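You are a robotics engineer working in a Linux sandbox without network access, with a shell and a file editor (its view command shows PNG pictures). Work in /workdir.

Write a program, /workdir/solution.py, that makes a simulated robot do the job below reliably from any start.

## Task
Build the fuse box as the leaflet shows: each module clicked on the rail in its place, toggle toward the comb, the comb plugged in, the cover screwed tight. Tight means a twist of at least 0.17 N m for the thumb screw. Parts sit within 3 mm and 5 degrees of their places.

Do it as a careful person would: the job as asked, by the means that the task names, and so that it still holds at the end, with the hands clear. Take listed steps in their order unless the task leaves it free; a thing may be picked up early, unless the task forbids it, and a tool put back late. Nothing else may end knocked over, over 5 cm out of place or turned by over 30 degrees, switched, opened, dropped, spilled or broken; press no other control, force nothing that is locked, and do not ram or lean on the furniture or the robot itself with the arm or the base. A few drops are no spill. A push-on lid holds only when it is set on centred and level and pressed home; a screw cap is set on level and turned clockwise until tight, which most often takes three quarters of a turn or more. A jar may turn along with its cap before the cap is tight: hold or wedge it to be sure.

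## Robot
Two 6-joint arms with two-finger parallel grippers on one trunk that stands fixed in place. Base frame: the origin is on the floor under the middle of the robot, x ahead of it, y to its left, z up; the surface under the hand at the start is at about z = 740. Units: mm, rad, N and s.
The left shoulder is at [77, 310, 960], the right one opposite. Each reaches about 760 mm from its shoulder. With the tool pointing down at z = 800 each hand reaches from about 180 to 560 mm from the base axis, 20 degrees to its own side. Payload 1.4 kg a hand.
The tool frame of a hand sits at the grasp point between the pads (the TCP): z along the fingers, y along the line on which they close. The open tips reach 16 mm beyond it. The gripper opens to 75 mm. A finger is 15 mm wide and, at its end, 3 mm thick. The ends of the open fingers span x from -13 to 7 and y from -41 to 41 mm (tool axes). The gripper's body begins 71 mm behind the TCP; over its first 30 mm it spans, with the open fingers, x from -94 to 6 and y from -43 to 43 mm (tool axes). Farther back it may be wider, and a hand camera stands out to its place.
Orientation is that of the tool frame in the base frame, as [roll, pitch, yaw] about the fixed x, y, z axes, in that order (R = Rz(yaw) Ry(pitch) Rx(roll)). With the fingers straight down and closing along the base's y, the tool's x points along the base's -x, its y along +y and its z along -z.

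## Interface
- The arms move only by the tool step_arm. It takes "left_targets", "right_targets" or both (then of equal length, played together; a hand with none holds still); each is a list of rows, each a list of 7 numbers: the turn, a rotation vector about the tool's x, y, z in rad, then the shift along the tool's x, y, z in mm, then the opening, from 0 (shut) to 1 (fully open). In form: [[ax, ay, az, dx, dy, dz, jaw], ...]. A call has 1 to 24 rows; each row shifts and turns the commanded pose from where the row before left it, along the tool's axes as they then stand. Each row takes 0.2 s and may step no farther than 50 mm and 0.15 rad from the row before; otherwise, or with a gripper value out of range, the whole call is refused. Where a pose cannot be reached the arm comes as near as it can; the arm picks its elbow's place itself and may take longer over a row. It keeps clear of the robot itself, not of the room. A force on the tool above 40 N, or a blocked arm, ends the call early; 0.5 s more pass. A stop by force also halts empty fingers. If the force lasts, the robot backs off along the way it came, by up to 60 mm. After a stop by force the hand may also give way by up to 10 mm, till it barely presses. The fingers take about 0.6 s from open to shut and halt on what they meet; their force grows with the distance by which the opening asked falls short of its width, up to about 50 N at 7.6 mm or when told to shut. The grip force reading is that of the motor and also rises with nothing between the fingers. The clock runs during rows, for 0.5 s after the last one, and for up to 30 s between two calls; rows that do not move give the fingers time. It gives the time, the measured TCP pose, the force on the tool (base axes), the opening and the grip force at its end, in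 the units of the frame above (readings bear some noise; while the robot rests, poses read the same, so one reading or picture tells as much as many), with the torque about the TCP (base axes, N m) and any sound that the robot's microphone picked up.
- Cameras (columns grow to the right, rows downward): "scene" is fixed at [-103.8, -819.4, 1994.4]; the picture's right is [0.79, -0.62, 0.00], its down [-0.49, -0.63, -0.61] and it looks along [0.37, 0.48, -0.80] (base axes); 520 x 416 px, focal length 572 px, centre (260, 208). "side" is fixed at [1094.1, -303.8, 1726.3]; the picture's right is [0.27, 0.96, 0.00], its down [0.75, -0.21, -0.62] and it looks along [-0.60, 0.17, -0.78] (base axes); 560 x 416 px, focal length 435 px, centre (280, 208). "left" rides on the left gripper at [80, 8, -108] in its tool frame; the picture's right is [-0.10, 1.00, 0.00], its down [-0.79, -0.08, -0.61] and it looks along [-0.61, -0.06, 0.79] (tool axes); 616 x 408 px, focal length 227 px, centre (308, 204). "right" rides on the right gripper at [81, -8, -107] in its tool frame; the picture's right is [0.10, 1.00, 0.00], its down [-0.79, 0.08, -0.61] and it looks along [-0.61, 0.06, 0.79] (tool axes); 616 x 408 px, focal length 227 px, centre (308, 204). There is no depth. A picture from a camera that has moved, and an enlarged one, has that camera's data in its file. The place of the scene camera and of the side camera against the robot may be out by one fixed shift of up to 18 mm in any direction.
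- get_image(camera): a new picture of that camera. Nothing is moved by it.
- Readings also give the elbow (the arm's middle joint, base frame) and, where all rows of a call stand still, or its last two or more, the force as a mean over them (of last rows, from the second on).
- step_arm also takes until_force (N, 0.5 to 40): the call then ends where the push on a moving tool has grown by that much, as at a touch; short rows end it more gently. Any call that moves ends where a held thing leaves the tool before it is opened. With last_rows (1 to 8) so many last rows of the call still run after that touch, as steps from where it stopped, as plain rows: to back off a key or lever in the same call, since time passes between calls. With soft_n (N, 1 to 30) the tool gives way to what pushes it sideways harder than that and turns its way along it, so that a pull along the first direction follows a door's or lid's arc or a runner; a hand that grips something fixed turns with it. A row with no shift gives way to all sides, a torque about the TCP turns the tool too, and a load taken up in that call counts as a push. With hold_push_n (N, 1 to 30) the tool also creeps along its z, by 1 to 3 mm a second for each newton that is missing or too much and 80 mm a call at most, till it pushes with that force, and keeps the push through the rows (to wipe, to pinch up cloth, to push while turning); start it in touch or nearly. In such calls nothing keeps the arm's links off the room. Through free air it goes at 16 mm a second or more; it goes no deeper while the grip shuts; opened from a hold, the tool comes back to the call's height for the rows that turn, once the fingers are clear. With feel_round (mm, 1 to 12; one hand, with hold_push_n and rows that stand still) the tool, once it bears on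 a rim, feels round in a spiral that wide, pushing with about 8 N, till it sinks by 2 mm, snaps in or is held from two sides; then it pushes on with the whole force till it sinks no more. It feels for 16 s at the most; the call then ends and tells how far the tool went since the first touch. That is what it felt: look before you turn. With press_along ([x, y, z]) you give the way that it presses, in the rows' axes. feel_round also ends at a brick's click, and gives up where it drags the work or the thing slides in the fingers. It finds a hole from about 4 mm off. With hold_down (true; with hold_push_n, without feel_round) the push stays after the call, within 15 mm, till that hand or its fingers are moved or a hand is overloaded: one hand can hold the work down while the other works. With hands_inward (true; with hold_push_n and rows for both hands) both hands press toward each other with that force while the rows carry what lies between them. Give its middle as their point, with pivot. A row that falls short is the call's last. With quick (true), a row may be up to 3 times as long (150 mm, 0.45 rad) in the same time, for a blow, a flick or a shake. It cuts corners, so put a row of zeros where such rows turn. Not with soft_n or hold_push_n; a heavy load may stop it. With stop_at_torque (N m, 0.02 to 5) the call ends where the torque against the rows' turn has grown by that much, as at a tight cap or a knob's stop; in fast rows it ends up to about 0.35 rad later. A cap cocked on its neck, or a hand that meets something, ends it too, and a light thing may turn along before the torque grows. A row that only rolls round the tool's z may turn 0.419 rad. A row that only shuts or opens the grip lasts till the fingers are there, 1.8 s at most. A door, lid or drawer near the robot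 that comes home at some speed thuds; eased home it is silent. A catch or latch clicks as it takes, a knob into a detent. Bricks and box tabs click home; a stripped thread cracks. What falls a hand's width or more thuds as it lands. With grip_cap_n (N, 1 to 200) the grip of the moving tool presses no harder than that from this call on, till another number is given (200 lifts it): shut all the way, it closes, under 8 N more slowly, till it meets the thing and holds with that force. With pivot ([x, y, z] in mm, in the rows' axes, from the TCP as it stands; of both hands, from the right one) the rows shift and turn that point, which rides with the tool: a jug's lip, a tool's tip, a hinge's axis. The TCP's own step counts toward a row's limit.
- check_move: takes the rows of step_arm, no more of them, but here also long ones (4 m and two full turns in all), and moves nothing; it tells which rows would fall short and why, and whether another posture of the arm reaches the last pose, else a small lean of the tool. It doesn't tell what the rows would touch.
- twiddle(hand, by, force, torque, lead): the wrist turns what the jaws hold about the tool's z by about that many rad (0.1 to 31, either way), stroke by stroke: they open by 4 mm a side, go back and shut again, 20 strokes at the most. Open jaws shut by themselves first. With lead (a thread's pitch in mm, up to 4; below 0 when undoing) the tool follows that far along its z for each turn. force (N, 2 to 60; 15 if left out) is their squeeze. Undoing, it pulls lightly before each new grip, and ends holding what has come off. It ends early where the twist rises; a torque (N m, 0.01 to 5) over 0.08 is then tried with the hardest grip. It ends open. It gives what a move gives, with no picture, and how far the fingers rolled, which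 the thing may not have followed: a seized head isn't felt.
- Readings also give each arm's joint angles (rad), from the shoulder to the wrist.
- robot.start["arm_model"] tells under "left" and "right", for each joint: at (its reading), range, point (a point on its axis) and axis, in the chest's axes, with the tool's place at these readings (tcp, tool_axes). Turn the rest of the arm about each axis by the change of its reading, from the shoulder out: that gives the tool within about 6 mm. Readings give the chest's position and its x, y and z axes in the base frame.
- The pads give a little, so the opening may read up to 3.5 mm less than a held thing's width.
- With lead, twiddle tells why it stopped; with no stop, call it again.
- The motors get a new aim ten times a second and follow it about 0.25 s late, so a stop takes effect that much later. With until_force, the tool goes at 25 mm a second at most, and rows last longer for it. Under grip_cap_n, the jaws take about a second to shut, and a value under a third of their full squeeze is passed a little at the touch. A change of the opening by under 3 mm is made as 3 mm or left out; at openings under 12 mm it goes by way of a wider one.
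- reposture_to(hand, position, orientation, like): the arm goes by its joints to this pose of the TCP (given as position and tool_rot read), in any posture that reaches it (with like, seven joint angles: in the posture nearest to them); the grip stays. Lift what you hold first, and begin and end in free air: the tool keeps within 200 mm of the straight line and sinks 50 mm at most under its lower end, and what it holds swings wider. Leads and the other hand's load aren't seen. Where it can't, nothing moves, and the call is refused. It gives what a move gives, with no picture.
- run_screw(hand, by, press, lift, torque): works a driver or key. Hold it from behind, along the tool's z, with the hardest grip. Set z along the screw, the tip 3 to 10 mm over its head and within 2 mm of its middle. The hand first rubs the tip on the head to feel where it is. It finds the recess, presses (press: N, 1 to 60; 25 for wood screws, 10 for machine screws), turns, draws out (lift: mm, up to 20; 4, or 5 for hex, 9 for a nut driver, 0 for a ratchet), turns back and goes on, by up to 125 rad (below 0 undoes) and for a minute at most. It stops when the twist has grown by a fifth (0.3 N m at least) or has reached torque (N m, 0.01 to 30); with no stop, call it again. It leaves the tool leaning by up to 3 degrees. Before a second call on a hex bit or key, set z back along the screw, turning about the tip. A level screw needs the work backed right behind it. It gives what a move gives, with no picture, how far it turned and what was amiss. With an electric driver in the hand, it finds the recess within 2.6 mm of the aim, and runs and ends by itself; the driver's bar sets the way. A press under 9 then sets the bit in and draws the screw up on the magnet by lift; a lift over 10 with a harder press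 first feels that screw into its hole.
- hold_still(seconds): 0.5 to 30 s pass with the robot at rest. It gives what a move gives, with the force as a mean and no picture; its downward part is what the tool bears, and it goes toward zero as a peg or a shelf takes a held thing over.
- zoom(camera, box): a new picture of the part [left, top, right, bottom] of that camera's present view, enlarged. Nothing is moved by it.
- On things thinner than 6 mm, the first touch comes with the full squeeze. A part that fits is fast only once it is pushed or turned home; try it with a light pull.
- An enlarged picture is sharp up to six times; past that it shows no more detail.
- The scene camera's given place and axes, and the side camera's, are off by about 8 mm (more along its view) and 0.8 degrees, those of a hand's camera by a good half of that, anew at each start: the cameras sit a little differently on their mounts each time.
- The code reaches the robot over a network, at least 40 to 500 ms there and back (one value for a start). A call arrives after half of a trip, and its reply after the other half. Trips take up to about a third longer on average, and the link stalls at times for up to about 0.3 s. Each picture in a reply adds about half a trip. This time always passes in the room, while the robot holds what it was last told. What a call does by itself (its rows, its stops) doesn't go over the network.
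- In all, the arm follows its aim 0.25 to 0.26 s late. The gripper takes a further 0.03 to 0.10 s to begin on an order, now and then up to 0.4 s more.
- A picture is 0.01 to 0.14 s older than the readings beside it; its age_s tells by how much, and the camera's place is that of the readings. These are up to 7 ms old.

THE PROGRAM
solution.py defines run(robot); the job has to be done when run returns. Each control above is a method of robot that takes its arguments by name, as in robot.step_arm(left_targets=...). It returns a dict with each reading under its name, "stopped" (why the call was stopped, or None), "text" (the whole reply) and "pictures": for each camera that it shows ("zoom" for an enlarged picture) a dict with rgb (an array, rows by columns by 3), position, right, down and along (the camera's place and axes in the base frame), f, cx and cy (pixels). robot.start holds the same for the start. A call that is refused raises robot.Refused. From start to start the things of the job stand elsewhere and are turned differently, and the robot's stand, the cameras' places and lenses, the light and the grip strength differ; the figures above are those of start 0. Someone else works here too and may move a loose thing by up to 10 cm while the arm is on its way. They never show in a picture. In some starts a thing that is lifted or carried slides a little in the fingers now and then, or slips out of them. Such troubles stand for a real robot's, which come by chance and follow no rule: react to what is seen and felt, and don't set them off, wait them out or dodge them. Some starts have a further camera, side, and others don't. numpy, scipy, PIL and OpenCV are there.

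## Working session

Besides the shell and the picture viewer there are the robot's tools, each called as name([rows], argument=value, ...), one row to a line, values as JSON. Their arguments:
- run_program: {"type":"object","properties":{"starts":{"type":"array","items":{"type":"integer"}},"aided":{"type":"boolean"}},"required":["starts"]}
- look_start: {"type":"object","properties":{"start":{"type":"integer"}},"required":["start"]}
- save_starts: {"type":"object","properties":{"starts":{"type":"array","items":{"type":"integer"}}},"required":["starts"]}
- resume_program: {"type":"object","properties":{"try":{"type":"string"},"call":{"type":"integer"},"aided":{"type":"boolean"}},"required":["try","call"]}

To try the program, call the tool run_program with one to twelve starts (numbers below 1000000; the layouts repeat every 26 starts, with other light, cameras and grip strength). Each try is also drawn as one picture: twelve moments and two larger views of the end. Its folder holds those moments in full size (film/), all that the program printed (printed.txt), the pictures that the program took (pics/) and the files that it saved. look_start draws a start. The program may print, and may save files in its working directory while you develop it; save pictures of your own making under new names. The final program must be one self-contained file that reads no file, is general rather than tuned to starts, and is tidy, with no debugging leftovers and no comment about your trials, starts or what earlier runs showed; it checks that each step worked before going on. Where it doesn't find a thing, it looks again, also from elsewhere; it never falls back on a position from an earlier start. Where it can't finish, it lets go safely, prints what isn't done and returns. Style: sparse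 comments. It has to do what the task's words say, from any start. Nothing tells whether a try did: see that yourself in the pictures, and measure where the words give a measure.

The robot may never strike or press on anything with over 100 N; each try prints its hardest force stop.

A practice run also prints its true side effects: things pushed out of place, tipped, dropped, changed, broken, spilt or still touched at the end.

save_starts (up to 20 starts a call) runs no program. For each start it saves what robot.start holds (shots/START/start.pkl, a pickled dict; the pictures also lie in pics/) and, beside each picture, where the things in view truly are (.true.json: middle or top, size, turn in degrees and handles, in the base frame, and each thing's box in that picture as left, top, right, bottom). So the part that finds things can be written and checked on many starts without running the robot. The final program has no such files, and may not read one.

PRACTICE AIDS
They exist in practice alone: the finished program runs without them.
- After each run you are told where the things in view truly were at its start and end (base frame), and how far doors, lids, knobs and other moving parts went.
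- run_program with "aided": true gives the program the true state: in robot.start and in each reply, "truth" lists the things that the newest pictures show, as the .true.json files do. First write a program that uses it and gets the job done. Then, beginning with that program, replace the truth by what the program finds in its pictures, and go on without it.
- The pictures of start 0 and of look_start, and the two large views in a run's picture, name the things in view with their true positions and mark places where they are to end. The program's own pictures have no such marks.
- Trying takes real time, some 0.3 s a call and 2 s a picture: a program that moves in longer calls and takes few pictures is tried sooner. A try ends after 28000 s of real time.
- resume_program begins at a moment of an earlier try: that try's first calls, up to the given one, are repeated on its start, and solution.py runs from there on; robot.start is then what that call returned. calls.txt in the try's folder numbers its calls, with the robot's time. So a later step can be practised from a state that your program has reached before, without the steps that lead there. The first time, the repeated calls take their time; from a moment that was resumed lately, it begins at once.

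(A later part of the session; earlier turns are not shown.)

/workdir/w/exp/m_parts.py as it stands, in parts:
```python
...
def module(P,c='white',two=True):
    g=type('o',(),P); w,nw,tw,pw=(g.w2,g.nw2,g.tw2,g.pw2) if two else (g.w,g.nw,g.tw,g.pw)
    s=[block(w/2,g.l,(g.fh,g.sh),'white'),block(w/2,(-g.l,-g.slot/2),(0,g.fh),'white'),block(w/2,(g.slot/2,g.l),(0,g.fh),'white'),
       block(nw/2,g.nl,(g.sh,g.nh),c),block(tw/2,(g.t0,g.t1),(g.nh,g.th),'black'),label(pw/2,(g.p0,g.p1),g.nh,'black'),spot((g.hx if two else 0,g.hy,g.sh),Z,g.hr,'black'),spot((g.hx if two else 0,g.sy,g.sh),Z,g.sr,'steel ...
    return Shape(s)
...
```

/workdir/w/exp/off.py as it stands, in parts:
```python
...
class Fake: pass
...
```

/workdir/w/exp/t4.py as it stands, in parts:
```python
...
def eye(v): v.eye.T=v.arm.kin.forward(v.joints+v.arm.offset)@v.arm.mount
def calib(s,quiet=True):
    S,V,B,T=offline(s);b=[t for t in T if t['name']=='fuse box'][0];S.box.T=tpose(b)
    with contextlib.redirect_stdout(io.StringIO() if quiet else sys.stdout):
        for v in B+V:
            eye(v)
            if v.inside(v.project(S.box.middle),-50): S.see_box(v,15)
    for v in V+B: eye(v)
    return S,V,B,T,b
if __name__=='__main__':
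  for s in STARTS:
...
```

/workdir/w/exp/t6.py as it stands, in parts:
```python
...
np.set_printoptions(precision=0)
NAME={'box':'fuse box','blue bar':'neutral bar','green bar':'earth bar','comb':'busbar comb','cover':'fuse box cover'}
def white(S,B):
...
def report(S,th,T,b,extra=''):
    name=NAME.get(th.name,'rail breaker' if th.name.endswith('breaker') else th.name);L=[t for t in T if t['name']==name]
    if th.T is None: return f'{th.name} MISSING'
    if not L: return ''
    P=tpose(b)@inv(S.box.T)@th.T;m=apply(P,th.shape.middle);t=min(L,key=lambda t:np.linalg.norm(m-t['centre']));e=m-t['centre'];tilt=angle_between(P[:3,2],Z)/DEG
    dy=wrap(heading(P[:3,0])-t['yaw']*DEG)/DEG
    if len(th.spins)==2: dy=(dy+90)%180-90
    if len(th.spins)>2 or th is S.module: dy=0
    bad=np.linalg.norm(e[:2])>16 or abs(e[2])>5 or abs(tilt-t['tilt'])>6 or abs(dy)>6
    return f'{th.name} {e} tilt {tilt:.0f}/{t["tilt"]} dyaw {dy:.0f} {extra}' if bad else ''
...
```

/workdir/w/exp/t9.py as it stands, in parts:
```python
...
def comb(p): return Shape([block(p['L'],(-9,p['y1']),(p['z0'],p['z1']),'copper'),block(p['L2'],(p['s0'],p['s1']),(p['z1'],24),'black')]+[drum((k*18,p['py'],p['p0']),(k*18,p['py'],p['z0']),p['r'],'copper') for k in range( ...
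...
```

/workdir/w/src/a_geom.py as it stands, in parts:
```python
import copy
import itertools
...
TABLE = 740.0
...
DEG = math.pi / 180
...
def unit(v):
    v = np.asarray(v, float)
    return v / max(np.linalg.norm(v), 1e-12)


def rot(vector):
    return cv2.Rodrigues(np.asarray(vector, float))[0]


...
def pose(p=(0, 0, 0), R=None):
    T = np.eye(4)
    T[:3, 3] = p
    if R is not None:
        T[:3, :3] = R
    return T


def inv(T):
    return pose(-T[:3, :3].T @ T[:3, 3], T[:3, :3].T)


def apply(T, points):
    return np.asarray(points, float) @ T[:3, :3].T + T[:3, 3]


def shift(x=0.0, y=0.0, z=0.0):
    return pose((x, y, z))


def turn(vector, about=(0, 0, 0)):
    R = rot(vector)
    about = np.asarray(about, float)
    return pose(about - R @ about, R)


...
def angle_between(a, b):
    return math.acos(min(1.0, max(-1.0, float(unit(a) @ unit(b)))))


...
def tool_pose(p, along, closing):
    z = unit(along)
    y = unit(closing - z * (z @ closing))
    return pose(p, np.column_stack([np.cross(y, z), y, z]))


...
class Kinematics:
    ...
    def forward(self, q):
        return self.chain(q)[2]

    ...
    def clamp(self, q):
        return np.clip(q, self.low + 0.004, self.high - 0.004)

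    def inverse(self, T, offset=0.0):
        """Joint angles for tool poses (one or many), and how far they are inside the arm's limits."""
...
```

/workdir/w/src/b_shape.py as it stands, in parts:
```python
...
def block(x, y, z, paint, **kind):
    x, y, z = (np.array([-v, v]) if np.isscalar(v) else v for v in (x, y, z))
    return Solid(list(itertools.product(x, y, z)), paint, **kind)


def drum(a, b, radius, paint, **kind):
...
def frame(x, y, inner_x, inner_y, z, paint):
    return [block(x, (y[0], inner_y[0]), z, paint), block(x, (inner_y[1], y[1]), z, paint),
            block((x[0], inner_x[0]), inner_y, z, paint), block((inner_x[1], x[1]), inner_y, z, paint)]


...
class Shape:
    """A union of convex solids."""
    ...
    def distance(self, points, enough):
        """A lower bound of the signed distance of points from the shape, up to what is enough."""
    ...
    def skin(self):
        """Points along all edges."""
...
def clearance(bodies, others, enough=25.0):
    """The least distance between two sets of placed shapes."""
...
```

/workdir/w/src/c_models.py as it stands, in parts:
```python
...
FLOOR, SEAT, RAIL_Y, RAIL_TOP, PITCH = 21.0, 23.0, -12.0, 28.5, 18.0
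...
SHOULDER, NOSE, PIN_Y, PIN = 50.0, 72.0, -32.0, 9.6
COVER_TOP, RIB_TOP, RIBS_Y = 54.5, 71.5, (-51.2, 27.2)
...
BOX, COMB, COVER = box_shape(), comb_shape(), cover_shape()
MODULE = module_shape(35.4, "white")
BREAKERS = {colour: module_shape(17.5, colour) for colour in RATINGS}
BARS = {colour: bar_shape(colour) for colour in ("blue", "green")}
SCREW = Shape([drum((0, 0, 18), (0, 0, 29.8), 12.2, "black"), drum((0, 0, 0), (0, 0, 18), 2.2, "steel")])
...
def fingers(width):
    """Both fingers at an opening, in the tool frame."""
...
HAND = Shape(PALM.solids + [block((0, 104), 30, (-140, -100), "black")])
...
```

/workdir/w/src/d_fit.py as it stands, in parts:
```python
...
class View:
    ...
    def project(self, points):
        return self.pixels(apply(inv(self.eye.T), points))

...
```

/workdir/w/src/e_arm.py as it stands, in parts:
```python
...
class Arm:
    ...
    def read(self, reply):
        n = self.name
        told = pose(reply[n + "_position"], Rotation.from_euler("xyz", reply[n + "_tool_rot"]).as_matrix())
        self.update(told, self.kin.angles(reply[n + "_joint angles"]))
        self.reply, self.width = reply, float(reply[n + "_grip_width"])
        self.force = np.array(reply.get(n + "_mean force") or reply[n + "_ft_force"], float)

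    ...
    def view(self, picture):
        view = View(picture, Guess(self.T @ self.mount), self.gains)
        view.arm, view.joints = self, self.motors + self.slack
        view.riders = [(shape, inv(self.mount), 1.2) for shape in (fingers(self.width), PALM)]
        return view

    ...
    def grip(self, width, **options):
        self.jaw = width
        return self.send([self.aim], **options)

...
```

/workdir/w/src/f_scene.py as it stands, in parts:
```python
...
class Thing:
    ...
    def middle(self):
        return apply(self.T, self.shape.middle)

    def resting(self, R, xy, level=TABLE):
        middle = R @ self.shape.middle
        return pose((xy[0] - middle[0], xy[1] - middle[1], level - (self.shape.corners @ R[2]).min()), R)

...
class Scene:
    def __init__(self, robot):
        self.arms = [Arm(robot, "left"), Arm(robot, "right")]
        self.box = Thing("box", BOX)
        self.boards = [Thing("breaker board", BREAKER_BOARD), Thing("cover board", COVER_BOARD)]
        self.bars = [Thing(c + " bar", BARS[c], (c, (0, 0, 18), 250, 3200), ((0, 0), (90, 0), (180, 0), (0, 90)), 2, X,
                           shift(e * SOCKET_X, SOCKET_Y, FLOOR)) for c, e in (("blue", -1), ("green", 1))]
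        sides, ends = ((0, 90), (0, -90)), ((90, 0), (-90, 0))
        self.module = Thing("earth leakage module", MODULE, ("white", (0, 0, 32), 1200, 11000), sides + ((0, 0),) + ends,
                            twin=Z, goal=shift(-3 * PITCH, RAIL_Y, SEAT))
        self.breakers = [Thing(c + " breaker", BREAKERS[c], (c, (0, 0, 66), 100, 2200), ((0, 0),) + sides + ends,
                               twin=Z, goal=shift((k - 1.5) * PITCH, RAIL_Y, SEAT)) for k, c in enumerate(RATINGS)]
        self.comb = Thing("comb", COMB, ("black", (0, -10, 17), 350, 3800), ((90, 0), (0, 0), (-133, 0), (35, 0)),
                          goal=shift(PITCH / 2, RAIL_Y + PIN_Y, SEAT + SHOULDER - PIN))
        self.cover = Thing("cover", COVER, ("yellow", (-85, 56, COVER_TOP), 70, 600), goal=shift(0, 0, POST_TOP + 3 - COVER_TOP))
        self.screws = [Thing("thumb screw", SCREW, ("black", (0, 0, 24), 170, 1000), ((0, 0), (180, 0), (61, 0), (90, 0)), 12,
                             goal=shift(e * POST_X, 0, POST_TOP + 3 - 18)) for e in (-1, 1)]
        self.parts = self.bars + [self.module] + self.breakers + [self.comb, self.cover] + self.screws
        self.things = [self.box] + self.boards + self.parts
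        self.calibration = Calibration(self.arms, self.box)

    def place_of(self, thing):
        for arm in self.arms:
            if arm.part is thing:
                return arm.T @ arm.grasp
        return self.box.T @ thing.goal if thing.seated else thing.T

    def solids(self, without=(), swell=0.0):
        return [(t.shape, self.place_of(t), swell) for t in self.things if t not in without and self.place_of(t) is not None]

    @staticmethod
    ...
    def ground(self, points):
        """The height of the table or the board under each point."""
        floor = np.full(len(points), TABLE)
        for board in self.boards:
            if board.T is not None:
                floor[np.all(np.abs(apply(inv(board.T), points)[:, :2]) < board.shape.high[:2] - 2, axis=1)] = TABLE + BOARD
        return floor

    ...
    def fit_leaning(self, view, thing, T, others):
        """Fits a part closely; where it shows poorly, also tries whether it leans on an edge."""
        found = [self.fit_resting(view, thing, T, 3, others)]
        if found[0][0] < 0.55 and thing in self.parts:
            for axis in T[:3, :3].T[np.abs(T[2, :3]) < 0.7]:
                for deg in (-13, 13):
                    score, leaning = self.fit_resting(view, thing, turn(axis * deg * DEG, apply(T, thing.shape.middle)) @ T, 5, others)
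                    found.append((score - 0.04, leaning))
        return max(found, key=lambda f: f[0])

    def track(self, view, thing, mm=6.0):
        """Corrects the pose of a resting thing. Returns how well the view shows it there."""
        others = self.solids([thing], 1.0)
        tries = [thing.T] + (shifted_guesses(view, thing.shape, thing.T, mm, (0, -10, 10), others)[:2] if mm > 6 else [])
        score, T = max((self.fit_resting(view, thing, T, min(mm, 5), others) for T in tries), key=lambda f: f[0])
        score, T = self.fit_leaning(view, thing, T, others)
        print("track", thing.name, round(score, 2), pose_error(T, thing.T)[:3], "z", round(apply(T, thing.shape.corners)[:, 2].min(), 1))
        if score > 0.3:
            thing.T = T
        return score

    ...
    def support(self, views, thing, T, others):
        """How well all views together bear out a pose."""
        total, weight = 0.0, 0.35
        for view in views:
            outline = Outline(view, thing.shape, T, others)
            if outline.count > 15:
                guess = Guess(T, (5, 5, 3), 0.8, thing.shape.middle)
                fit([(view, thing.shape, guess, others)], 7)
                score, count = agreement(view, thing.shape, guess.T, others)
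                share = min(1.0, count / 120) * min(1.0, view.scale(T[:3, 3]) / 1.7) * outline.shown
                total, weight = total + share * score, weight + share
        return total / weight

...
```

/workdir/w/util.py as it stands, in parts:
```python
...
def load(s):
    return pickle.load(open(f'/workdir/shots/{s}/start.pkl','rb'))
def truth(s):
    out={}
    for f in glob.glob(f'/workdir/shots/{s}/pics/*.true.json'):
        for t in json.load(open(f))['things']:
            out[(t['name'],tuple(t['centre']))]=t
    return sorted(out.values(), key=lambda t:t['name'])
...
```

View /workdir/w/a.png

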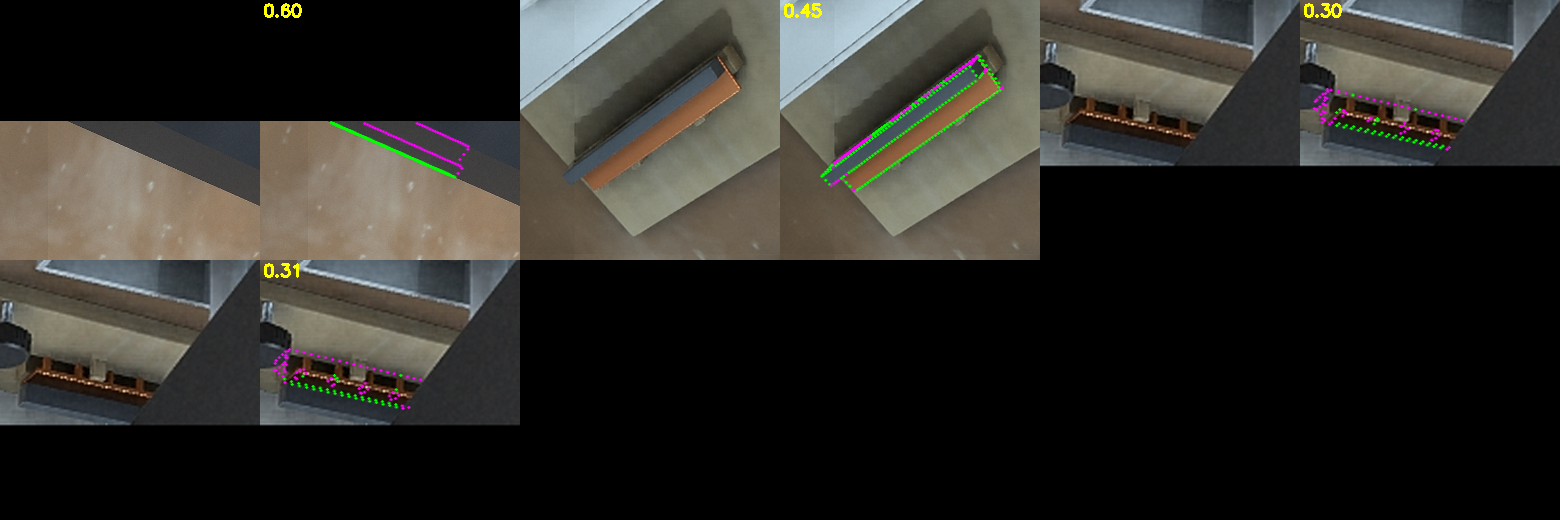

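```bash
cd /workdir/w/src; python - <<'EOF'
s=open('f_scene.py').read()
s=s.replace('''        return [(t.shape, self.place_of(t), swell) for t in self.things if t not in without and self.place_of(t) is not None]
''','''        known = [t for t in self.things if t not in without and self.place_of(t) is not None]
        return [(t.shape, self.place_of(t), swell) for t in known] + [(TRUNK, np.eye(4), swell)]
''')
s=s.replace('''        if found[0][0] < 0.55 and thing in self.parts:
''','''        if found[0][0] < 0.55 and thing in self.parts and np.ptp(self.ground(apply(T, thing.shape.corners))) > 0:
''')
s=s.replace('''* outline.shown
''','''* outline.shown
                share *= view.inside(view.project(apply(T, thing.shape.skin))).mean()
''')
s=s.replace("        others = self.solids([thing], 1.0)\n        self.track(max(views","        others = self.solids([thing], 1.0)\n        self.track(max(views")
open('f_scene.py','w').write(s)
s=open('c_models.py').read()
s=s.replace('''TRUNK = ''','''FOREARM = Shape([drum((0, 0, -20), (0, 0, 275), 48, "white")])
WRIST = Shape([drum((0, 0, -20), (0, 0, 90), 46, "black")])
BACKDROP = Shape([block((785, 900), 1200, (TABLE, 1300), "any")])
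TRUNK = ''')
open('c_models.py','w').write(s)
s=open('a_geom.py').read()
s+='''
    def reach(self, T, offset=0.0):
        """Joint angles for a tool pose; just out of reach, the tool leans until the arm gets there."""
        out = unit((T[:3, 3] - self.points[0]) * [1, 1, 0])
        tries = np.array([T] + [turn(np.cross(out, Z) * deg * DEG, T[:3, 3]) @ T for deg in np.arange(0.5, 30, 0.5)])
        q, inside = self.inverse(tries, offset)
        k = np.argmax(np.minimum(inside, 0.012))
        return np.clip(q[k] - offset, self.low, self.high) + offset
'''
open('a_geom.py','w').write(s)
EOF
cat > g_plan.py <<'EOF'
from f_scene import *

# ---------------------------------------------------------------- grasps

class Grasps:
    """The ways to pinch a shape, as tool poses in its frame.

    A pinch is a point, the closing axis, the width, the depths of the fingertips beyond the point,
    a cost, and whether the part can be fitted in that grip."""

    def __init__(self, shape, pinches, side=1.5):
        rows = []
        for point, axis, width, depths, cost, fitting in pinches:
            axis = unit(axis)
            first = unit(np.cross(axis, np.cross(-Z, axis))) if abs(axis[2]) < 0.9 else Y
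            for k, flip, (rank, depth) in itertools.product(range(24), (1, -1), enumerate(depths)):
                G = tool_pose(point, rot(axis * k * 15 * DEG) @ first, flip * axis) @ shift(-side, 0, depth - 16)
                part = [(shape, np.eye(4))]
                if (clearance([(fingers(width + 1.5), G)], part, 2) > -0.3 and clearance([(HAND, G)], part, 6) > 5
                        and clearance([(fingers(min(75, width + 8)), G)], part, 2) > 0.5):
                    rows.append((G, width, cost + 0.7 * rank, fitting))
        self.G, self.width, self.cost, self.fitting = (np.array(column) for column in zip(*rows))
        self.clashes = {}

    def including(self, G, k):
        """The table with one of its grasps replaced by the pose that it came to have."""
        other = copy.copy(self)
        other.G = self.G.copy()
        other.G[k] = G
        other.clashes = {key: clash for key, clash in self.clashes.items() if k not in key}
        return other

    def clash(self, giver, taker):
        """Whether a second hand cannot come to the part beside the first."""
        if (giver, taker) not in self.clashes:
            A, B = self.G[giver], self.G[taker]
            first = [(fingers(min(75, self.width[giver] + 6)), A), (fingers(self.width[giver]), A)]
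            second = [(fingers(min(75, self.width[taker] + w)), B @ shift(z=-d)) for w, d in ((0, 0), (12, 0), (12, 20))]
            self.clashes[giver, taker] = (clearance([(HAND, A)], second + [(HAND, B)], 30) < 25 or clearance(first, [(HAND, B)], 30) < 25
                                          or clearance(first, second, 4) < 3)
        return self.clashes[giver, taker]


def module_pinches(width):
    high = (-9, 9) if width > 30 else ()
    return ([((0, 0, 63), Y, 44.8, (8,), 0, True), ((0, 0, 38), X, width, (10,), 0.5, False), ((0, 0, 58), X, width, (10,), 1, False)]
            + [((x, 0, 62), Y, 44.8, (6,), 1.5, False) for x in high]
            + [((x, y, 25), Z, SHOULDER, (6,), 2, False) for x in high or (0,) for y in (-32, 32)])


PINCHES = {
    MODULE: module_pinches(35.4),
    COMB: [((0, -10.9, 18), Y, 6.6, (4.5, 2.5), 0, True), ((0, -4.5, 13.5), (0, 0.65, -0.76), 29, (7,), 4, False)]
    + [((x, -10.9, 18), Y, 6.6, (4.5, 2), 2, False) for x in (-25, 25, -48, 48)]
    + [((x, 0, 6.1), Z, 11.8, (6, 4), 1 + abs(x) / 36, False) for x in PITCH * np.arange(-3, 4)],
    COVER: [((x, y, 63), Y, 6.2, (6.5, 4), abs(y) / 20 + abs(x) / 8, True) for x in (0, -25, 25) for y in RIBS_Y],
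    SCREW: [(p, rot(Z * deg * DEG) @ Y, width, depths, cost, cost == 0) for deg in range(0, 180, 30)
            for p, width, depths, cost in (((0, 0, 24), 24.4, (4,), 0), ((0, 0, 7), 4.4, (6,), 3))],
    **{shape: module_pinches(17.5) for shape in BREAKERS.values()},
    **{shape: [((x, 0, 21), Y, 11.9, (8, 4), abs(x) / 20, x == 0) for x in (0, -24, 24)]
       + [((x, 0, 14), Z, 28, (2.5,), 1 + abs(x) / 20, False) for x in (0, -24, 24)]
       + [((0, 0, 7), Y, 11.9, (7,), 2, False), ((0, 0, 21), X, 70, (7,), 9, False)] for shape in BARS.values()},
}


def opening(width):
    return min(75.0, width + 16)


# ---------------------------------------------------------------- planning

class Planner:
    """Plans the arms' ways, and the chain of grasps that takes a part to its place."""

    REGRASP, HANDOVER, BACK = 8.0, 14.0, 45.0
    SITES = list(itertools.product(range(270, 520, 40), range(-460, 461, 40)))
    AIR = [tool_pose((340, 0, 970), d, rot(unit(d) * deg * DEG) @ unit(np.cross(d, (0.3, 0.5, 0.8))))
           for d in np.array(list(itertools.product((-1, 0, 1), repeat=3)), float) if d.any() for deg in range(0, 360, 30)]

    def __init__(self, scene):
        self.scene, self.arms, self.tables = scene, scene.arms, {}
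        self.random = np.random.default_rng(1)

    def grasps(self, thing):
        shape = BREAKERS["red"] if thing in self.scene.breakers else BARS["blue"] if thing in self.scene.bars else thing.shape
        if shape not in self.tables:
            self.tables[shape] = Grasps(shape, PINCHES[shape], 0 if shape is SCREW else 1.5)
        return self.tables[shape]

    @staticmethod
    def limbs(arm, q):
        points, axes, T = arm.kin.chain(q)
        down = rot(axes[1] * q[1:4].sum()) @ -Z
        return [(HAND, T), (FOREARM, tool_pose(points[2], points[3] - points[2], axes[1])), (WRIST, tool_pose(points[3], down, axes[1]))]

    def obstacles(self, arm, without=(), alone=False):
        other = self.arms[arm is self.arms[0]]
        fixed = self.scene.solids([*without, arm.part]) + [(BACKDROP, np.eye(4))]
        return fixed if alone else fixed + self.limbs(other, other.q) + [(fingers(other.width), other.T)]

    @staticmethod
    def above(bodies):
        return min(apply(T, shape.corners)[:, 2].min() for shape, T in bodies) - TABLE

    def fits(self, arm, T, width, obstacles):
        """The cost of the tightness of a grasp, on its way in and with the fingers open or shut."""
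        least = 6.0
        for back in (0, 18, self.BACK):
            limbs = self.limbs(arm, arm.kin.reach(T @ shift(z=-back), arm.offset))
            tips = [(fingers(w), limbs[0][1]) for w in (opening(width), width)[:1 if back else 2]]
            least = min(least, clearance(limbs, obstacles, 12) - 5, clearance(tips, obstacles, 6))
            if least < 1.2:
                return np.inf
        return 0.5 * (6 - least)

    def strain(self, arm, tools, level=None):
        """The cost of tool poses by reach, and by the room that they leave above the ground."""
        inside = arm.kin.inverse(tools, arm.offset)[1]
        cost = np.where(inside > 0.025, 4 * np.maximum(0, 1 - inside / 0.25) ** 2, np.inf)
        if level is not None:
            tips, body = (np.min(tools[..., 2, :3] @ s.corners.T, axis=-1) + tools[..., 2, 3] - level for s in (fingers(30), HAND))
            cost = np.where((tips > 1.2) & (body > 5), cost + np.maximum(0, 25 - body) / 8 + np.maximum(0, 4 - tips) / 2, np.inf)
        return cost

    def sites(self, thing, keep_clear=(), count=3):
        """Free places on the table for a part, some on each side, the roomiest first."""
        others = self.scene.solids([thing]) + list(keep_clear)
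        radius = float(np.linalg.norm(thing.shape.high - thing.shape.low)) / 2 * (0.62 if thing.shape is COVER else 1)
        points = np.array([(x, y, z) for x, y in self.SITES for z in (TABLE + 6, TABLE + 42)])
        room = np.min([shape.distance(apply(inv(T), points), radius + 90) for shape, T, _ in others], axis=0).reshape(-1, 2).min(axis=1)
        merit = np.where(room > radius + 12, room - 0.25 * np.abs(points[::2, 0] - 340) - 0.05 * np.abs(points[::2, 1]), -np.inf)
        chosen = []
        for k in np.argsort(-merit):
            p = points[2 * k]
            near = [q for q in chosen if q[1] * p[1] >= 0]
            if merit[k] > -np.inf and len(near) < count and all(np.linalg.norm(p - q) > 70 for q in near):
                chosen.append(p)
        return chosen

    def stands(self, thing, keep_clear=()):
        """Poses in which a part may be set down on the way."""
        rests = [R for R in thing.rests[:1 if thing.shape is COMB else 3] if abs(R[2]).max() > 0.99 and R[2, 2] > -0.5]
        if thing in self.scene.screws:
            rests = thing.rests[:2]
        return [thing.resting(rot(Z * deg * DEG) @ R, p) for p in self.sites(thing, keep_clear, 2) for R in rests
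                for deg in range(0, 30 if thing.shape is SCREW else 360, 20)]

    def chain(self, thing, keep_clear=None, shunned=()):
        """The cheapest series of (arm, grasp, pose of the part where that grasp ends, how it ends).

        It ends in the part's place in the box, or with keep_clear anywhere on the table away from those shapes."""
        scene, table = self.scene, self.grasps(thing)
        holder = next((arm for arm in self.arms if arm.part is thing), None)
        if holder:
            table = table.including(inv(holder.grasp), holder.pinch)
        goals = [scene.box.T @ thing.goal @ S for S in thing.spins[:2]] if keep_clear is None else []
        stands = self.stands(thing, keep_clear or ())
        air = [T @ shift(*-thing.shape.middle) for T in self.AIR[::12 if thing.shape is SCREW else 1]]
        poses = np.array([scene.place_of(thing)] + goals + stands + air)
        kind = np.repeat(["start", "fit", "stand", "air"], [1, len(goals), len(stands), len(air)])
        cost = np.empty((2, len(table.G), len(poses)), np.float32)
        for p, T in enumerate(poses):
            tools = T @ table.G
            tilt = np.degrees(np.arccos(np.clip(-tools[:, 2, 2], -1, 1)))
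            for a, arm in enumerate(self.arms):
                if kind[p] == "air":
                    extra = np.where(tools[:, 1, 2] * arm.sign < 0.05, 0, np.inf)
                elif kind[p] == "fit":
                    extra = np.where(table.fitting & (tilt < (10 if thing.shape is SCREW else 50)), (tilt / 10) ** 2, np.inf)
                else:
                    extra = (tilt / 35) ** 2
                cost[a, :, p] = extra + self.strain(arm, tools, None if kind[p] == "air" else TABLE)
        for a, g in shunned:
            cost[a, g, 0] += 12
        checked, banned = set(), np.zeros((len(table.G),) * 2, bool)
        for _ in range(150):
            links = self.cheapest(table, cost, kind, banned, holder, keep_clear is not None)
            if links is None:
                return None
            sound, before = True, 0
            for k, (a, g, p) in enumerate(links):
                for at in (before, p)[bool(holder and k == 0):]:
                    if kind[at] != "air" and (a, at) not in checked:
                        checked.add((a, at))
                        self.check(thing, table, self.arms[a], poses[at], kind[at], cost[a, :, at], keep_clear or ())
                        sound = False
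                if kind[p] == "air":
                    taker = links[k + 1][1]
                    if table.clash(g, taker):
                        for other in np.flatnonzero(np.isfinite(cost[a, :, 0]) | (np.arange(len(table.G)) == g)):
                            banned[other, taker] = table.clash(other, taker)
                        sound = False
                    elif not self.can_meet(self.arms[a], poses[p] @ table.G[g], poses[p] @ table.G[taker], thing):
                        cost[a, g, p], sound = np.inf, False
                before = p
            if sound:
                return [(self.arms[a], g, poses[p], kind[p]) for a, g, p in links]
        return None

    def check(self, thing, table, arm, T, kind, costs, keep_clear):
        """Adds to the costs of the grasps at one pose of a part what the things around it make of them."""
        obstacles = self.obstacles(arm, [thing], alone=True)
        if kind == "stand" and clearance([(thing.shape, T)], obstacles + list(keep_clear)) < 14:
            costs[:] = np.inf
        for g in np.flatnonzero(np.isfinite(costs)):
            costs[g] += self.fits(arm, T @ table.G[g], table.width[g] - 7 * (kind == "fit"), obstacles)

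    def can_meet(self, giver, A, B, thing):
        taker = self.arms[giver is self.arms[0]]
        first, obstacles = self.limbs(giver, giver.kin.inverse(A)[0]), self.obstacles(giver, [thing], alone=True)
        for back in (0, 60):
            q, inside = taker.kin.inverse(B @ shift(z=-back), taker.offset)
            second = self.limbs(taker, q)
            if inside < 0.02 or clearance(first, second) < 22 or clearance(first + second, obstacles) < 20:
                return False
        return giver.kin.inverse(A @ shift(z=-45), giver.offset)[1] > 0.02

    def cheapest(self, table, cost, kind, banned, holder, anywhere):
        """Works back from the goal: what it costs to go on from each grasp of each arm."""
        stand, air = np.flatnonzero(kind == "stand"), np.flatnonzero(kind == "air")
        ends = stand if anywhere else np.flatnonzero(kind == "fit")
        if not len(ends):
            return None
        value = cost[:, :, ends].min(axis=2)
        ways = {(a, g): [(a, g, ends[cost[a, g, ends].argmin()])] for a, g in np.argwhere(np.isfinite(value))}
        for _ in range(3):
            fresh, before, known = value + table.cost, value.copy(), dict(ways)
            offers = []
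            if len(stand):
                onward = (cost[:, :, stand] + fresh[..., None]).reshape(-1, len(stand))
                total = cost[:, :, stand] + onward.min(axis=0) + self.REGRASP
                for a, g in np.argwhere(total.min(axis=2) < before):
                    p = total[a, g].argmin()
                    offers.append((total[a, g, p], a, g, stand[p], divmod(onward[:, p].argmin(), len(table.G))))
            for a in (0, 1):
                for taker in np.argsort(fresh[1 - a])[:min(12, np.isfinite(fresh[1 - a]).sum())]:
                    usable = air[np.isfinite(cost[1 - a, taker, air])]
                    apart = (table.G[:, :3, 2] @ table.G[taker, :3, 2] < 0.6) & ~banned[:, taker]
                    if len(usable):
                        total = cost[a][:, usable] + cost[1 - a, taker, usable] + fresh[1 - a, taker] + self.HANDOVER
                        offers += [(total[g].min(), a, g, usable[total[g].argmin()], (1 - a, taker))
                                   for g in np.flatnonzero(apart & (total.min(axis=1) < before[a]))]
            for total, a, g, p, after in offers:
                if total < value[a, g] - 1e-4:
                    value[a, g], ways[a, g] = total, [(a, g, p)] + known[after]
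        if holder:
            return ways.get((self.arms.index(holder), holder.pinch))
        total = cost[:, :, 0] + table.cost + value
        return ways[divmod(total.argmin(), len(table.G))] if np.isfinite(total.min()) else None

    def room(self, arm, q, obstacles):
        bodies = self.limbs(arm, q)
        T = bodies[0][1]
        bodies += [(fingers(max(arm.width, arm.jaw)), T)] + ([(arm.part.shape, T @ arm.grasp)] if arm.part else [])
        return min(self.above(bodies), clearance(bodies, obstacles, 60))

    def route(self, arm, goal, without=()):
        """Joint angles, row by row, of a free way to the given ones."""
        start, obstacles = arm.q, self.obstacles(arm, without)
        ends = [(q, min(self.room(arm, q, obstacles), 18) - 2.5) for q in (start, goal)]
        levers = np.array([700, 700, 480, 300, 250, 150]) + (140 if arm.part is self.scene.cover else 0)

        def free(a, b):
            t, length = 0.0, np.linalg.norm((b - a) * levers) + 1e-6
            while t < 1:
                q = a + t * (b - a)
                spare = self.room(arm, q, obstacles) - min([18] + [least + 0.12 * np.linalg.norm((q - e) * levers) for e, least in ends])
                if spare < 0:
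                    return False
                t += (spare + 8) / length
            return True

        def raised(q, mm):
            return arm.kin.reach(shift(z=mm) @ arm.kin.forward(q), arm.offset)

        tries = [[]] + [[raised(q, mm) for q, mm in zip((start, goal), lifts) if mm]
                        for lifts in ((0, 60), (60, 0), (60, 60), (0, 130), (130, 60), (60, 130), (130, 130), (200, 200))]
        for k in range(70):
            if k < len(tries):
                vias = tries[k]
            else:
                between = raised((start + goal) / 2, 100) + self.random.normal(0, 0.3, 6)
                vias = [arm.kin.clamp(between - arm.offset) + arm.offset]
                for side, q in enumerate((start, goal)):
                    T = arm.kin.forward(q) @ shift(z=-self.random.uniform(0, 60))
                    vias.insert(2 * side, arm.kin.reach(shift(z=self.random.uniform(0, 120)) @ T, arm.offset))
            corners = [start] + vias + [goal]
            if all(free(a, b) for a, b in zip(corners, corners[1:])):
                return [q for a, b in zip(corners, corners[1:]) for q in eased(a, b, levers)]
        return None


def eased(a, b, levers):
    steps = int(max(np.linalg.norm((b - a) * levers) / 40, np.abs(b - a).max() / 0.085)) + 2
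    return [a + (b - a) * (0.5 * t + 0.25 - 0.25 * math.cos(math.pi * t)) for t in np.arange(1, steps + 1) / steps]
EOF
cd ../exp; cat > p1.py <<'EOF'
from t4 import *
from g_plan import *
np.set_printoptions(precision=0)
def world(s,seed=None):
    r=Fake();r.start=load(s);S=Scene(r);T=truth(s);rng=np.random.default_rng(seed)
    def get(n): return [t for t in T if t['name']==n]
    def put(th,t,R):
        yaw=t['yaw']*DEG if seed is None or th in [S.box]+S.boards+S.breakers else rng.uniform(0,7)
        th.T=th.resting(rot(Z*yaw)@R,t['centre']);th.T[2,3]+=(S.ground(apply(th.T,th.shape.skin)).max()-740)*(th in S.parts)
    put(S.box,get('fuse box')[0],np.eye(3))
    for th in S.boards:
        if get(th.name): put(th,get(th.name)[0],np.eye(3))
    if S.boards[1].T is None: S.boards[1].T=pose([*get('fuse box cover')[0]['centre'][:2]+np.array([0,70]),740],S.box.T[:3,:3])
    for th,n in zip(S.bars,('neutral bar','earth bar')): t=get(n)[0];put(th,t,th.rests[t['tilt']>50])
    put(S.module,get('earth leakage module')[0],S.module.rests[rng.integers(2) if seed else s%2])
    L=get('rail breaker');L.sort(key=lambda t:(t['centre'][0]>np.mean([u['centre'][0] for u in L]),t['centre'][1]))
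    for th,k in zip(S.breakers,(2,1,5,0,4,3)): put(th,L[k],np.eye(3))
    t=get('busbar comb')[0];put(S.comb,t,S.comb.rests[1 if t['tilt']<20 else 2 if t['tilt']>120 else 0])
    put(S.cover,get('fuse box cover')[0],np.eye(3))
    for th,t in zip(S.screws,get('thumb screw')): put(th,t,th.rests[{0:0,180:1,90:3}[t['tilt']]])
    return S
def show(P,th,c):
    if c is None: return 'NONE'
    tb=P.grasps(th);T=th.T;o=''
    for arm,g,Q,kind in c:
        o+=f'{arm.name[0].upper()}w{tb.width[g]:.0f}t{angle_between((T@tb.G[g])[:3,2],-Z)/DEG:.0f}>{kind[0]}{angle_between((Q@tb.G[g])[:3,2],-Z)/DEG:.0f} ';T=Q
    return o.strip()
if __name__=='__main__':
  tables={}
  for s in [int(x) for x in sys.argv[1:]]:
    S=world(s);P=Planner(S);P.tables=tables;y=S.box.T[1,3];S.box.T=pose([335,np.clip(y+100,0,30),740],rot(Z*-90*DEG));t0=time.time();o=[]
    for th in S.parts:
        if clearance([(th.shape,th.T)],[(BOX,S.box.T)])<15: th.T=shift(250,-40*(th in S.screws),0)@th.T if th.T[1,3]>-200 else shift(-0,-150,0)@th.T
    for th in S.parts:
        t1=time.time();c=P.chain(th);r=show(P,th,c);th.seated=True
        if c is None or len(c)>1 or time.time()-t1>3: o.append(f'{th.name[:3]+th.name[-3:]}[{r}]'+(f'{time.time()-t1:.0f}s' if time.time()-t1>3 else ''))
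    print(s,*o,round(time.time()-t0),flush=True)
  print({len(t.G) for t in tables.values()})
EOF
export OMP_NUM_THREADS=1; timeout 550 python p1.py 0 1 2
```

```text
0 blubar[Lw12t30>f30]5s grebar[NONE] earule[NONE] comomb[NONE]32s thurew[NONE] thurew[NONE]6s 51
1 earule[NONE]9s comomb[NONE]41s covver[NONE] thurew[NONE] thurew[NONE]3s 60
2 blubar[Lw12t45>s45 Rw12t30>s30 Lw12t30>f30]24s earule[NONE] comomb[NONE]47s 77
{160, 448, 520, 234, 432, 152}
numpy/_core/fromnumeric.py:3860: RuntimeWarning: Mean of empty slice.
  return _methods._mean(a, axis=axis, dtype=dtype,
numpy/_core/_methods.py:144: RuntimeWarning: invalid value encountered in scalar divide
  ret = ret.dtype.type(ret / rcount)
```

```bash
cd /workdir/w/exp; sed -i "s/L=get('rail breaker');L.sort(key=lambda t:(t\['centre'\]\[0\]>np.mean(\[u\['centre'\]\[0\] for u in L\])/L=get('rail breaker');mx=np.mean([u['centre'][0] for u in L]);L.sort(key=lambda t:(t['centre'][0]>mx/" p1.py; cat > p2.py <<'EOF'
from p1 import *
np.set_printoptions(precision=2)
s=int(sys.argv[1]);S=world(s);P=Planner(S);y=S.box.T[1,3];S.box.T=pose([335,np.clip(y+100,0,30),740],rot(Z*-90*DEG))
for th in S.parts:
    if clearance([(th.shape,th.T)],[(BOX,S.box.T)])<15: th.T=shift(250,-40*(th in S.screws),0)@th.T if th.T[1,3]>-200 else shift(-0,-150,0)@th.T
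for th in S.parts:
    t0=time.time();tb=P.grasps(th);o=[f'{time.time()-t0:.1f}s']
    for a in S.arms:
        ob=P.obstacles(a,[th],True)
        for T,kind in((th.T,'start'),(S.box.T@th.goal,'fit')):
            tools=T@tb.G;c=P.strain(a,tools,TABLE)
            if kind=='fit': c[~tb.fitting|(tools[:,2,2]>-.64)]=np.inf
            n=np.isfinite(c).sum();t0=time.time();P.check(th,tb,a,T,kind,c,());o.append(f'{a.name[0]} {kind} {n}->{np.isfinite(c).sum()} {c.min():.1f} ({time.time()-t0:.1f}s)')
    print(th.name,th.middle,len(P.sites(th)),*o);th.seated=True
EOF
export OMP_NUM_THREADS=1; python p2.py 0
```

```text
blue bar [628. 413. 754.] 6 0.2s l start 15->7 0.1 (0.1s) l fit 14->8 0.0 (0.1s) r start 0->0 inf (0.0s) r fit 8->6 0.0 (0.1s)
green bar [695.  91. 754.] 6 0.0s l start 1->0 inf (0.0s) l fit 8->6 0.0 (0.1s) r start 0->0 inf (0.0s) r fit 14->8 0.0 (0.1s)
earth leakage module [581.  152.  769.7] 5 0.2s l start 2->0 inf (0.0s) l fit 7->2 0.0 (0.1s) r start 0->0 inf (0.0s) r fit 4->1 0.0 (0.0s)
orange breaker [417.  324.  791.6] 6 0.1s l start 27->15 0.0 (0.2s) l fit 5->2 1.7 (0.0s) r start 0->0 inf (0.0s) r fit 5->0 inf (0.0s)
blue breaker [411.  277.  791.6] 6 0.0s l start 28->14 0.0 (0.2s) l fit 5->2 1.8 (0.0s) r start 1->0 inf (0.0s) r fit 5->0 inf (0.0s)
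blue breaker [527.  263.  791.6] 6 0.0s l start 25->19 0.0 (0.2s) l fit 5->2 2.1 (0.0s) r start 0->0 inf (0.0s) r fit 5->0 inf (0.0s)
yellow breaker [405.  229.  791.6] 6 0.0s l start 28->14 0.0 (0.2s) l fit 5->2 2.1 (0.0s) r start 2->1 1.3 (0.0s) r fit 5->0 inf (0.0s)
yellow breaker [521.  215.  791.6] 6 0.0s l start 24->21 0.0 (0.3s) l fit 4->1 2.1 (0.0s) r start 1->1 3.1 (0.0s) r fit 6->0 inf (0.0s)
red breaker [422.  372.  791.6] 6 0.0s l start 26->20 0.0 (0.3s) l fit 4->1 2.1 (0.0s) r start 0->0 inf (0.0s) r fit 8->0 inf (0.0s)
comb [ 425. -260.  761.] 5 0.4s l start 9->0 inf (0.1s) l fit 10->2 1.8 (0.1s) r start 174->122 0.0 (1.8s) r fit 10->0 inf (0.1s)
cover [ 596.  -546.   787.5] 0 0.2s l start 0->0 inf (0.0s) l fit 56->16 0.0 (0.5s) r start 28->28 0.0 (0.3s) r fit 57->17 0.0 (0.5s)
thumb screw [ 633.  -189.   754.9] 6 0.2s l start 0->0 inf (0.0s) l fit 48->12 1.8 (0.3s) r start 8->8 0.0 (0.1s) r fit 34->6 2.0 (0.2s)
thumb screw [ 314.  -272.   754.9] 6 0.0s l start 4->0 inf (0.0s) l fit 34->6 2.0 (0.2s) r start 54->11 0.0 (0.3s) r fit 48->12 1.8 (0.3s)
```

```bash
cd /workdir/w/src; python - <<'EOF'
s=open('g_plan.py').read()
a=s.index('class Grasps:');b=s.index('def module_pinches')
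s=s[:a]+'''class Grasps:
    """The ways to pinch a shape, as tool poses in its frame.

    A pinch is a point, the closing axis, the width, the depths of the fingertips beyond the point,
    a cost, and whether the part can be fitted in that grip."""

    def __init__(self, shape, pinches, side=1.5):
        rows, part = [], [(shape, np.eye(4))]
        for point, axis, width, depths, cost, fitting in pinches:
            axis = unit(axis)
            first = unit(np.cross(axis, np.cross(-Z, axis))) if abs(axis[2]) < 0.9 else Y
            for k, flip, (rank, depth) in itertools.product(range(24), (1, -1), enumerate(depths)):
                G = tool_pose(point, rot(axis * k * 15 * DEG) @ first, flip * axis) @ shift(-side, 0, depth - 16)
                if (clearance([(fingers(width + 1.5), G)], part, 2) > -0.3 and clearance([(HAND, G)], part, 6) > 5
                        and clearance([(fingers(min(75, width + 8)), G)], part, 2) > 0.5):
                    rows.append((G, point, width, cost + 0.7 * rank, fitting))
        self.G, self.point, self.width, self.cost, self.fitting = (np.array(column) for column in zip(*rows))
        self._crowded = {}

    def crowded(self, taker):
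        """A quick test of which grasps are in the way of a second hand."""
        if taker not in self._crowded:
            M = inv(self.G[taker]) @ self.G
            out = M[:, 2, 2] > 0.6
            for k in np.flatnonzero(~out):
                tips, body = apply(M[k], fingers(self.width[k]).skin[::3]), apply(M[k], HAND.skin[::4])
                out[k] = (fingers(self.width[taker] + 6).distance(tips, 3).min() < 2.9
                          or HAND.distance(np.vstack([tips, body]), 25).min() < 24.9)
            self._crowded[taker] = out
        return self._crowded[taker]


'''+s[b:]
a=s.index('def module_pinches');b=s.index('PINCHES = {')
s=s[:a]+'''def module_pinches(width):
    high = (-11, 11) if width > 30 else ()
    return ([((0, 0, 63), Y, 44.8, (8,), 0, True), ((0, 0, 38), X, width, (10,), 0.5, False), ((0, 0, 58), X, width, (10,), 1, False)]
            + [((x, 0, z), Y, 44.8, (5,), 1.5, False) for x in high for z in (62, 68)]
            + [((x, y, 25), Z, SHOULDER, (5,), 2, False) for x in high or (0,) for y in (-32, 32, -37, 37)])


'''+s[b:]
a=s.index('    def chain(self');b=s.index('    def room(self')
s=s[:a]+'''    def approaches(self, arm, thing, table):
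        """Tool poses for each grasp of a resting part, square to it or askew, with their costs."""
        out = unit((thing.middle - arm.kin.points[0]) * [1, 1, 0])
        skews = np.array([pose(R=rot(np.cross(out, Z) * lean * DEG) @ rot(Z * yaw * DEG))
                          for lean in (0, 6, 12, 19, 26, 34) for yaw in (0, -12, 12, -25, 25)])
        square, points = thing.T @ table.G, apply(thing.T, table.point)
        tools = skews @ square[:, None]
        tools[..., :3, 3] += points[:, None] - np.einsum("vij,gj->gvi", skews[:, :3, :3], points)
        askew = np.degrees(np.arccos(np.clip(np.sum(tools[..., :3, 1] * square[:, None, :3, 1], axis=-1), -1, 1)))
        turned = np.degrees(np.arccos(np.clip((np.trace(skews, axis1=1, axis2=2) - 2) / 2, -1, 1)))
        cost = askew * (0.35 + table.width[:, None] / 35) + 0.15 * turned + (tilt_of(tools) / 35) ** 2
        return tools, cost + self.strain(arm, tools, self.scene.ground(thing.middle[None])[0] - 0.5)

    def chain(self, thing, keep_clear=None, shunned=(), without=()):
        """The cheapest series of Steps that takes a part to its place in the box, or with keep_clear
        to anywhere on the table away from those shapes. None if there is none."""
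        table, anywhere = self.grasps(thing), keep_clear is not None
        holder = next((arm for arm in self.arms if arm.part is thing), None)
        G = table.G.copy()
        if holder:
            G[holder.pinch] = inv(holder.grasp)
        goals = [] if anywhere else [self.scene.box.T @ thing.goal @ S for S in thing.spins[:2]]
        stands = self.stands(thing, keep_clear or ())
        air = [T @ shift(*-thing.shape.middle) for T in self.AIR[::12 if thing.shape is SCREW else 1]]
        poses, kind = np.array(goals + stands + air), np.repeat(["fit", "stand", "air"], [len(goals), len(stands), len(air)])
        obstacles = self.obstacles(self.arms[0], [thing, *without], alone=True)
        cost = np.empty((2, len(G), len(poses)), np.float32)
        for (a, arm), (p, T) in itertools.product(enumerate(self.arms), enumerate(poses)):
            tools = T @ G
            if kind[p] == "air":
                cost[a, :, p] = np.where(tools[:, 1, 2] * arm.sign < 0.05, self.strain(arm, tools), np.inf)
            elif kind[p] == "stand":
                cost[a, :, p] = (tilt_of(tools) / 35) ** 2 + self.strain(arm, tools, TABLE)
            else:
                upright = table.fitting & (tilt_of(tools) < (10 if thing.shape is SCREW else 50))
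                cost[a, :, p] = np.where(upright, (tilt_of(tools) / 10) ** 2 + self.strain(arm, tools), np.inf)
                for g in np.flatnonzero(np.isfinite(cost[a, :, p])):
                    cost[a, g, p] += self.fits(arm, tools[g], table.width[g], obstacles, 9)
        if holder:
            picks, entry = None, np.full((2, len(G), 1), np.inf)
            entry[self.arms.index(holder), holder.pinch] = 0
        else:
            picks, entry = map(np.array, zip(*(self.approaches(arm, thing, table) for arm in self.arms)))
            for arm, g in shunned:
                entry[self.arms.index(arm), g] += 12
        checked, banned = set(), np.zeros((len(G), len(G)), bool)
        for _ in range(120):
            value, choices = self.values(table, cost, kind, banned, anywhere)
            for _ in range(600):
                total = entry + (value + table.cost)[..., None]
                a, g, v = np.unravel_index(total.argmin(), total.shape)
                if not np.isfinite(total[a, g, v]):
                    return None
                if holder or (a, g, -1 - v) in checked:
                    break
                checked.add((a, g, -1 - v))
                entry[a, g, v] += self.fits(self.arms[a], picks[a, g, v], table.width[g], obstacles, own=(thing.shape, thing.T))
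            else:
                return None
            steps, sound, pick = [], True, None if holder else picks[a, g, v]
            for p, b, h in choices(a, g):
                arm, T = self.arms[a], poses[p]
                steps.append(Step(arm, g, pick, T, kind[p]))
                for c, k in [(a, g), (b, h)][:1 + (h >= 0)] if kind[p] == "stand" else []:
                    if (c, k, p) not in checked:
                        checked.add((c, k, p))
                        free = clearance([(thing.shape, T)], obstacles + list(keep_clear or ())) > 14
                        extra = self.fits(self.arms[c], T @ G[k], table.width[k], obstacles) if free else np.inf
                        cost[c if free else slice(None), k if free else slice(None), p] += extra
                        if extra > 1.5:
                            cost[c][:, np.linalg.norm(poses[:, :2, 3] - T[:2, 3], axis=1) < 60] += 0.15
                            sound = False
                if kind[p] == "air" and self.clash(G[g], table.width[g], G[h], table.width[h]):
                    banned[g, h], sound = True, False
                elif kind[p] == "air" and not self.can_meet(arm, T @ G[g], T @ G[h], obstacles):
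                    cost[a, g, p], sound = np.inf, False
                a, g, pick = b, h, T @ G[h]
            if sound:
                return steps
        return None

    @staticmethod
    def clash(A, width, B, second_width):
        """Whether a second hand cannot come to a part beside the first."""
        first = [(fingers(min(75, width + w)), A) for w in (0, 8)]
        second = [(fingers(min(75, second_width + w)), B @ shift(z=-d)) for w, d in ((0, 0), (12, 0), (12, 20))]
        return (clearance([(HAND, A)], second + [(HAND, B)]) < 24.9 or clearance(first, [(HAND, B)]) < 24.9
                or clearance(first, second, 4) < 3)

    def can_meet(self, giver, A, B, obstacles):
        taker, first = self.arms[giver is self.arms[0]], self.limbs(giver, giver.kin.inverse(A)[0])
        for back in (0, 60):
            q, inside = taker.kin.inverse(B @ shift(z=-back), taker.offset)
            second = self.limbs(taker, q)
            if inside < 0.02 or clearance(first, second) < 22 or clearance(first + second, obstacles) < 20:
                return False
        return giver.kin.inverse(A @ shift(z=-45), giver.offset)[1] > 0.02

    def values(self, table, cost, kind, banned, anywhere):
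        """Works back from the goal: what it costs to go on from each grasp of each arm, and the choices on the way."""
        stand, air = np.flatnonzero(kind == "stand"), np.flatnonzero(kind == "air")
        ends, count = stand if anywhere else np.flatnonzero(kind == "fit"), len(table.G)
        value, choice = np.full((2, count), np.inf), np.full((2, count, 3), -1)
        levels, on_table = [], cost[:, :, stand]

        def offer(a, total, poses, arms, grasps):
            if len(poses):
                best = total.argmin(axis=1)
                better = total[np.arange(count), best] < value[a] - 1e-3
                value[a, better] = total[better, best[better]]
                choice[a, better] = np.column_stack(np.broadcast_arrays(poses, arms, grasps))[best[better]]

        for a in (0, 1):
            offer(a, cost[a][:, ends], ends, -1, -1)
        for _ in range(3):
            levels.append(choice.copy())
            fresh = (value + table.cost).astype(np.float32)
            onward = (on_table + fresh[..., None]).reshape(2 * count, -1)
            for a in (0, 1):
                offer(a, on_table[a] + onward.min(axis=0) + self.REGRASP, stand, *np.divmod(onward.argmin(axis=0), count))
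                for h in np.argsort(fresh[1 - a])[:min(10, np.isfinite(fresh[1 - a]).sum())]:
                    usable = air[np.isfinite(cost[1 - a, h, air])]
                    total = cost[a][:, usable] + (cost[1 - a, h, usable] + fresh[1 - a, h] + self.HANDOVER)
                    total[table.crowded(h) | banned[:, h]] = np.inf
                    offer(a, total, usable, 1 - a, h)

        def choices(a, g):
            for level in [choice] + levels[::-1]:
                if g >= 0:
                    p, a, g = level[a, g]
                    yield p, a, g
        return value, choices

'''+s[b:]
a=s.index('    def fits(self');b=s.index('    def strain(self')
s=s[:a]+'''    def fits(self, arm, T, width, obstacles, wider=16, own=None):
        """The cost of the tightness of a grasp, on its way in and with the fingers open or shut."""
        least, jaw = 6.0, self.opening(T, width, wider, own)
        for back in (0, 18, self.BACK) if jaw else ():
            limbs = self.limbs(arm, arm.kin.reach(T @ shift(z=-back), arm.offset))
            tips = [(fingers(w), limbs[0][1]) for w in (jaw, width)[:1 if back else 2]]
            least = min(least, clearance(limbs, obstacles, 12) - 5, clearance(tips, obstacles, 6))
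            if least < 1.2:
                break
        return 0.5 * (6 - least) if jaw and least >= 1.2 else np.inf

    @staticmethod
    def opening(T, width, wider=16, own=None):
        """How far the fingers open to pass over a part, or None if they cannot."""
        for jaw in np.minimum(75, width + wider + np.array([0, 8, 18])):
            if own is None or all(clearance([(fingers(jaw), T @ shift(z=-d))], [own], 3) > min(2, (75 - width) / 3) for d in (0, 10)):
                return float(jaw)
        return None

'''+s[b:]
s=s.replace('''def opening(width):
    return min(75.0, width + 16)
''','''Step = collections.namedtuple("Step", "arm pinch tool end kind")


def tilt_of(tools):
    return np.degrees(np.arccos(np.clip(-tools[..., 2, 2], -1, 1)))
''')
open('g_plan.py','w').write(s)
s=open('a_geom.py').read()
s=s.replace('import copy','import collections\nimport copy')
open('a_geom.py','w').write(s)
s=open('../exp/p1.py').read()
s=s.replace('''    for arm,g,Q,kind in c:
        o+=f'{arm.name[0].upper()}w{tb.width[g]:.0f}t{angle_between((T@tb.G[g])[:3,2],-Z)/DEG:.0f}>''','''    for arm,g,tool,Q,kind in c:
        k=angle_between(tool[:3,1],(T@tb.G[g])[:3,1])/DEG
        o+=f'{arm.name[0].upper()}w{tb.width[g]:.0f}t{angle_between(tool[:3,2],-Z)/DEG:.0f}'+(f'k{k:.0f}' if k>1 else '')+f'>''')
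s=s.replace("if c is None or len(c)>1 or","if c is None or len(c)>1 or 'k' in r or")
open('../exp/p1.py','w').write(s)
EOF
cd ../exp; export OMP_NUM_THREADS=1; timeout 550 python p1.py 0 1 2 > a.log 2>&1 & timeout 550 python p1.py 3 4 5 > b.log 2>&1; wait; cat a.log b.log
```

```text
0 blubar[Lw12t26k6>f15] grebar[Lw12t41k33>f15] earule[NONE]4s comomb[NONE]4s thurew[Rw24t12k12>f0] thurew[NONE]6s 20
1 earule[NONE]3s comomb[NONE]5s covver[NONE] thurew[Rw24t19k19>f0] thurew[Rw24t34k34>f0] 15
2 earule[NONE] comomb[NONE] 10
{160, 448, 520, 400, 432, 212}
3 blubar[Lw12t6k4>f0] grebar[Lw12t19k5>f15] earule[NONE] comomb[NONE]4s covver[NONE] 14
4 blubar[Lw12t51k35>f30] grebar[Lw12t26k14>f15] earule[NONE] yelker[Lw45t0k12>f0] comomb[NONE] covver[Rw6t26k6>f15] thurew[Rw24t45>s45 Rw24t0>f0] 11
5 blubar[NONE]4s grebar[NONE]4s earule[NONE] comomb[NONE] thurew[NONE]6s 23
{160, 448, 520, 400, 432, 212}
```

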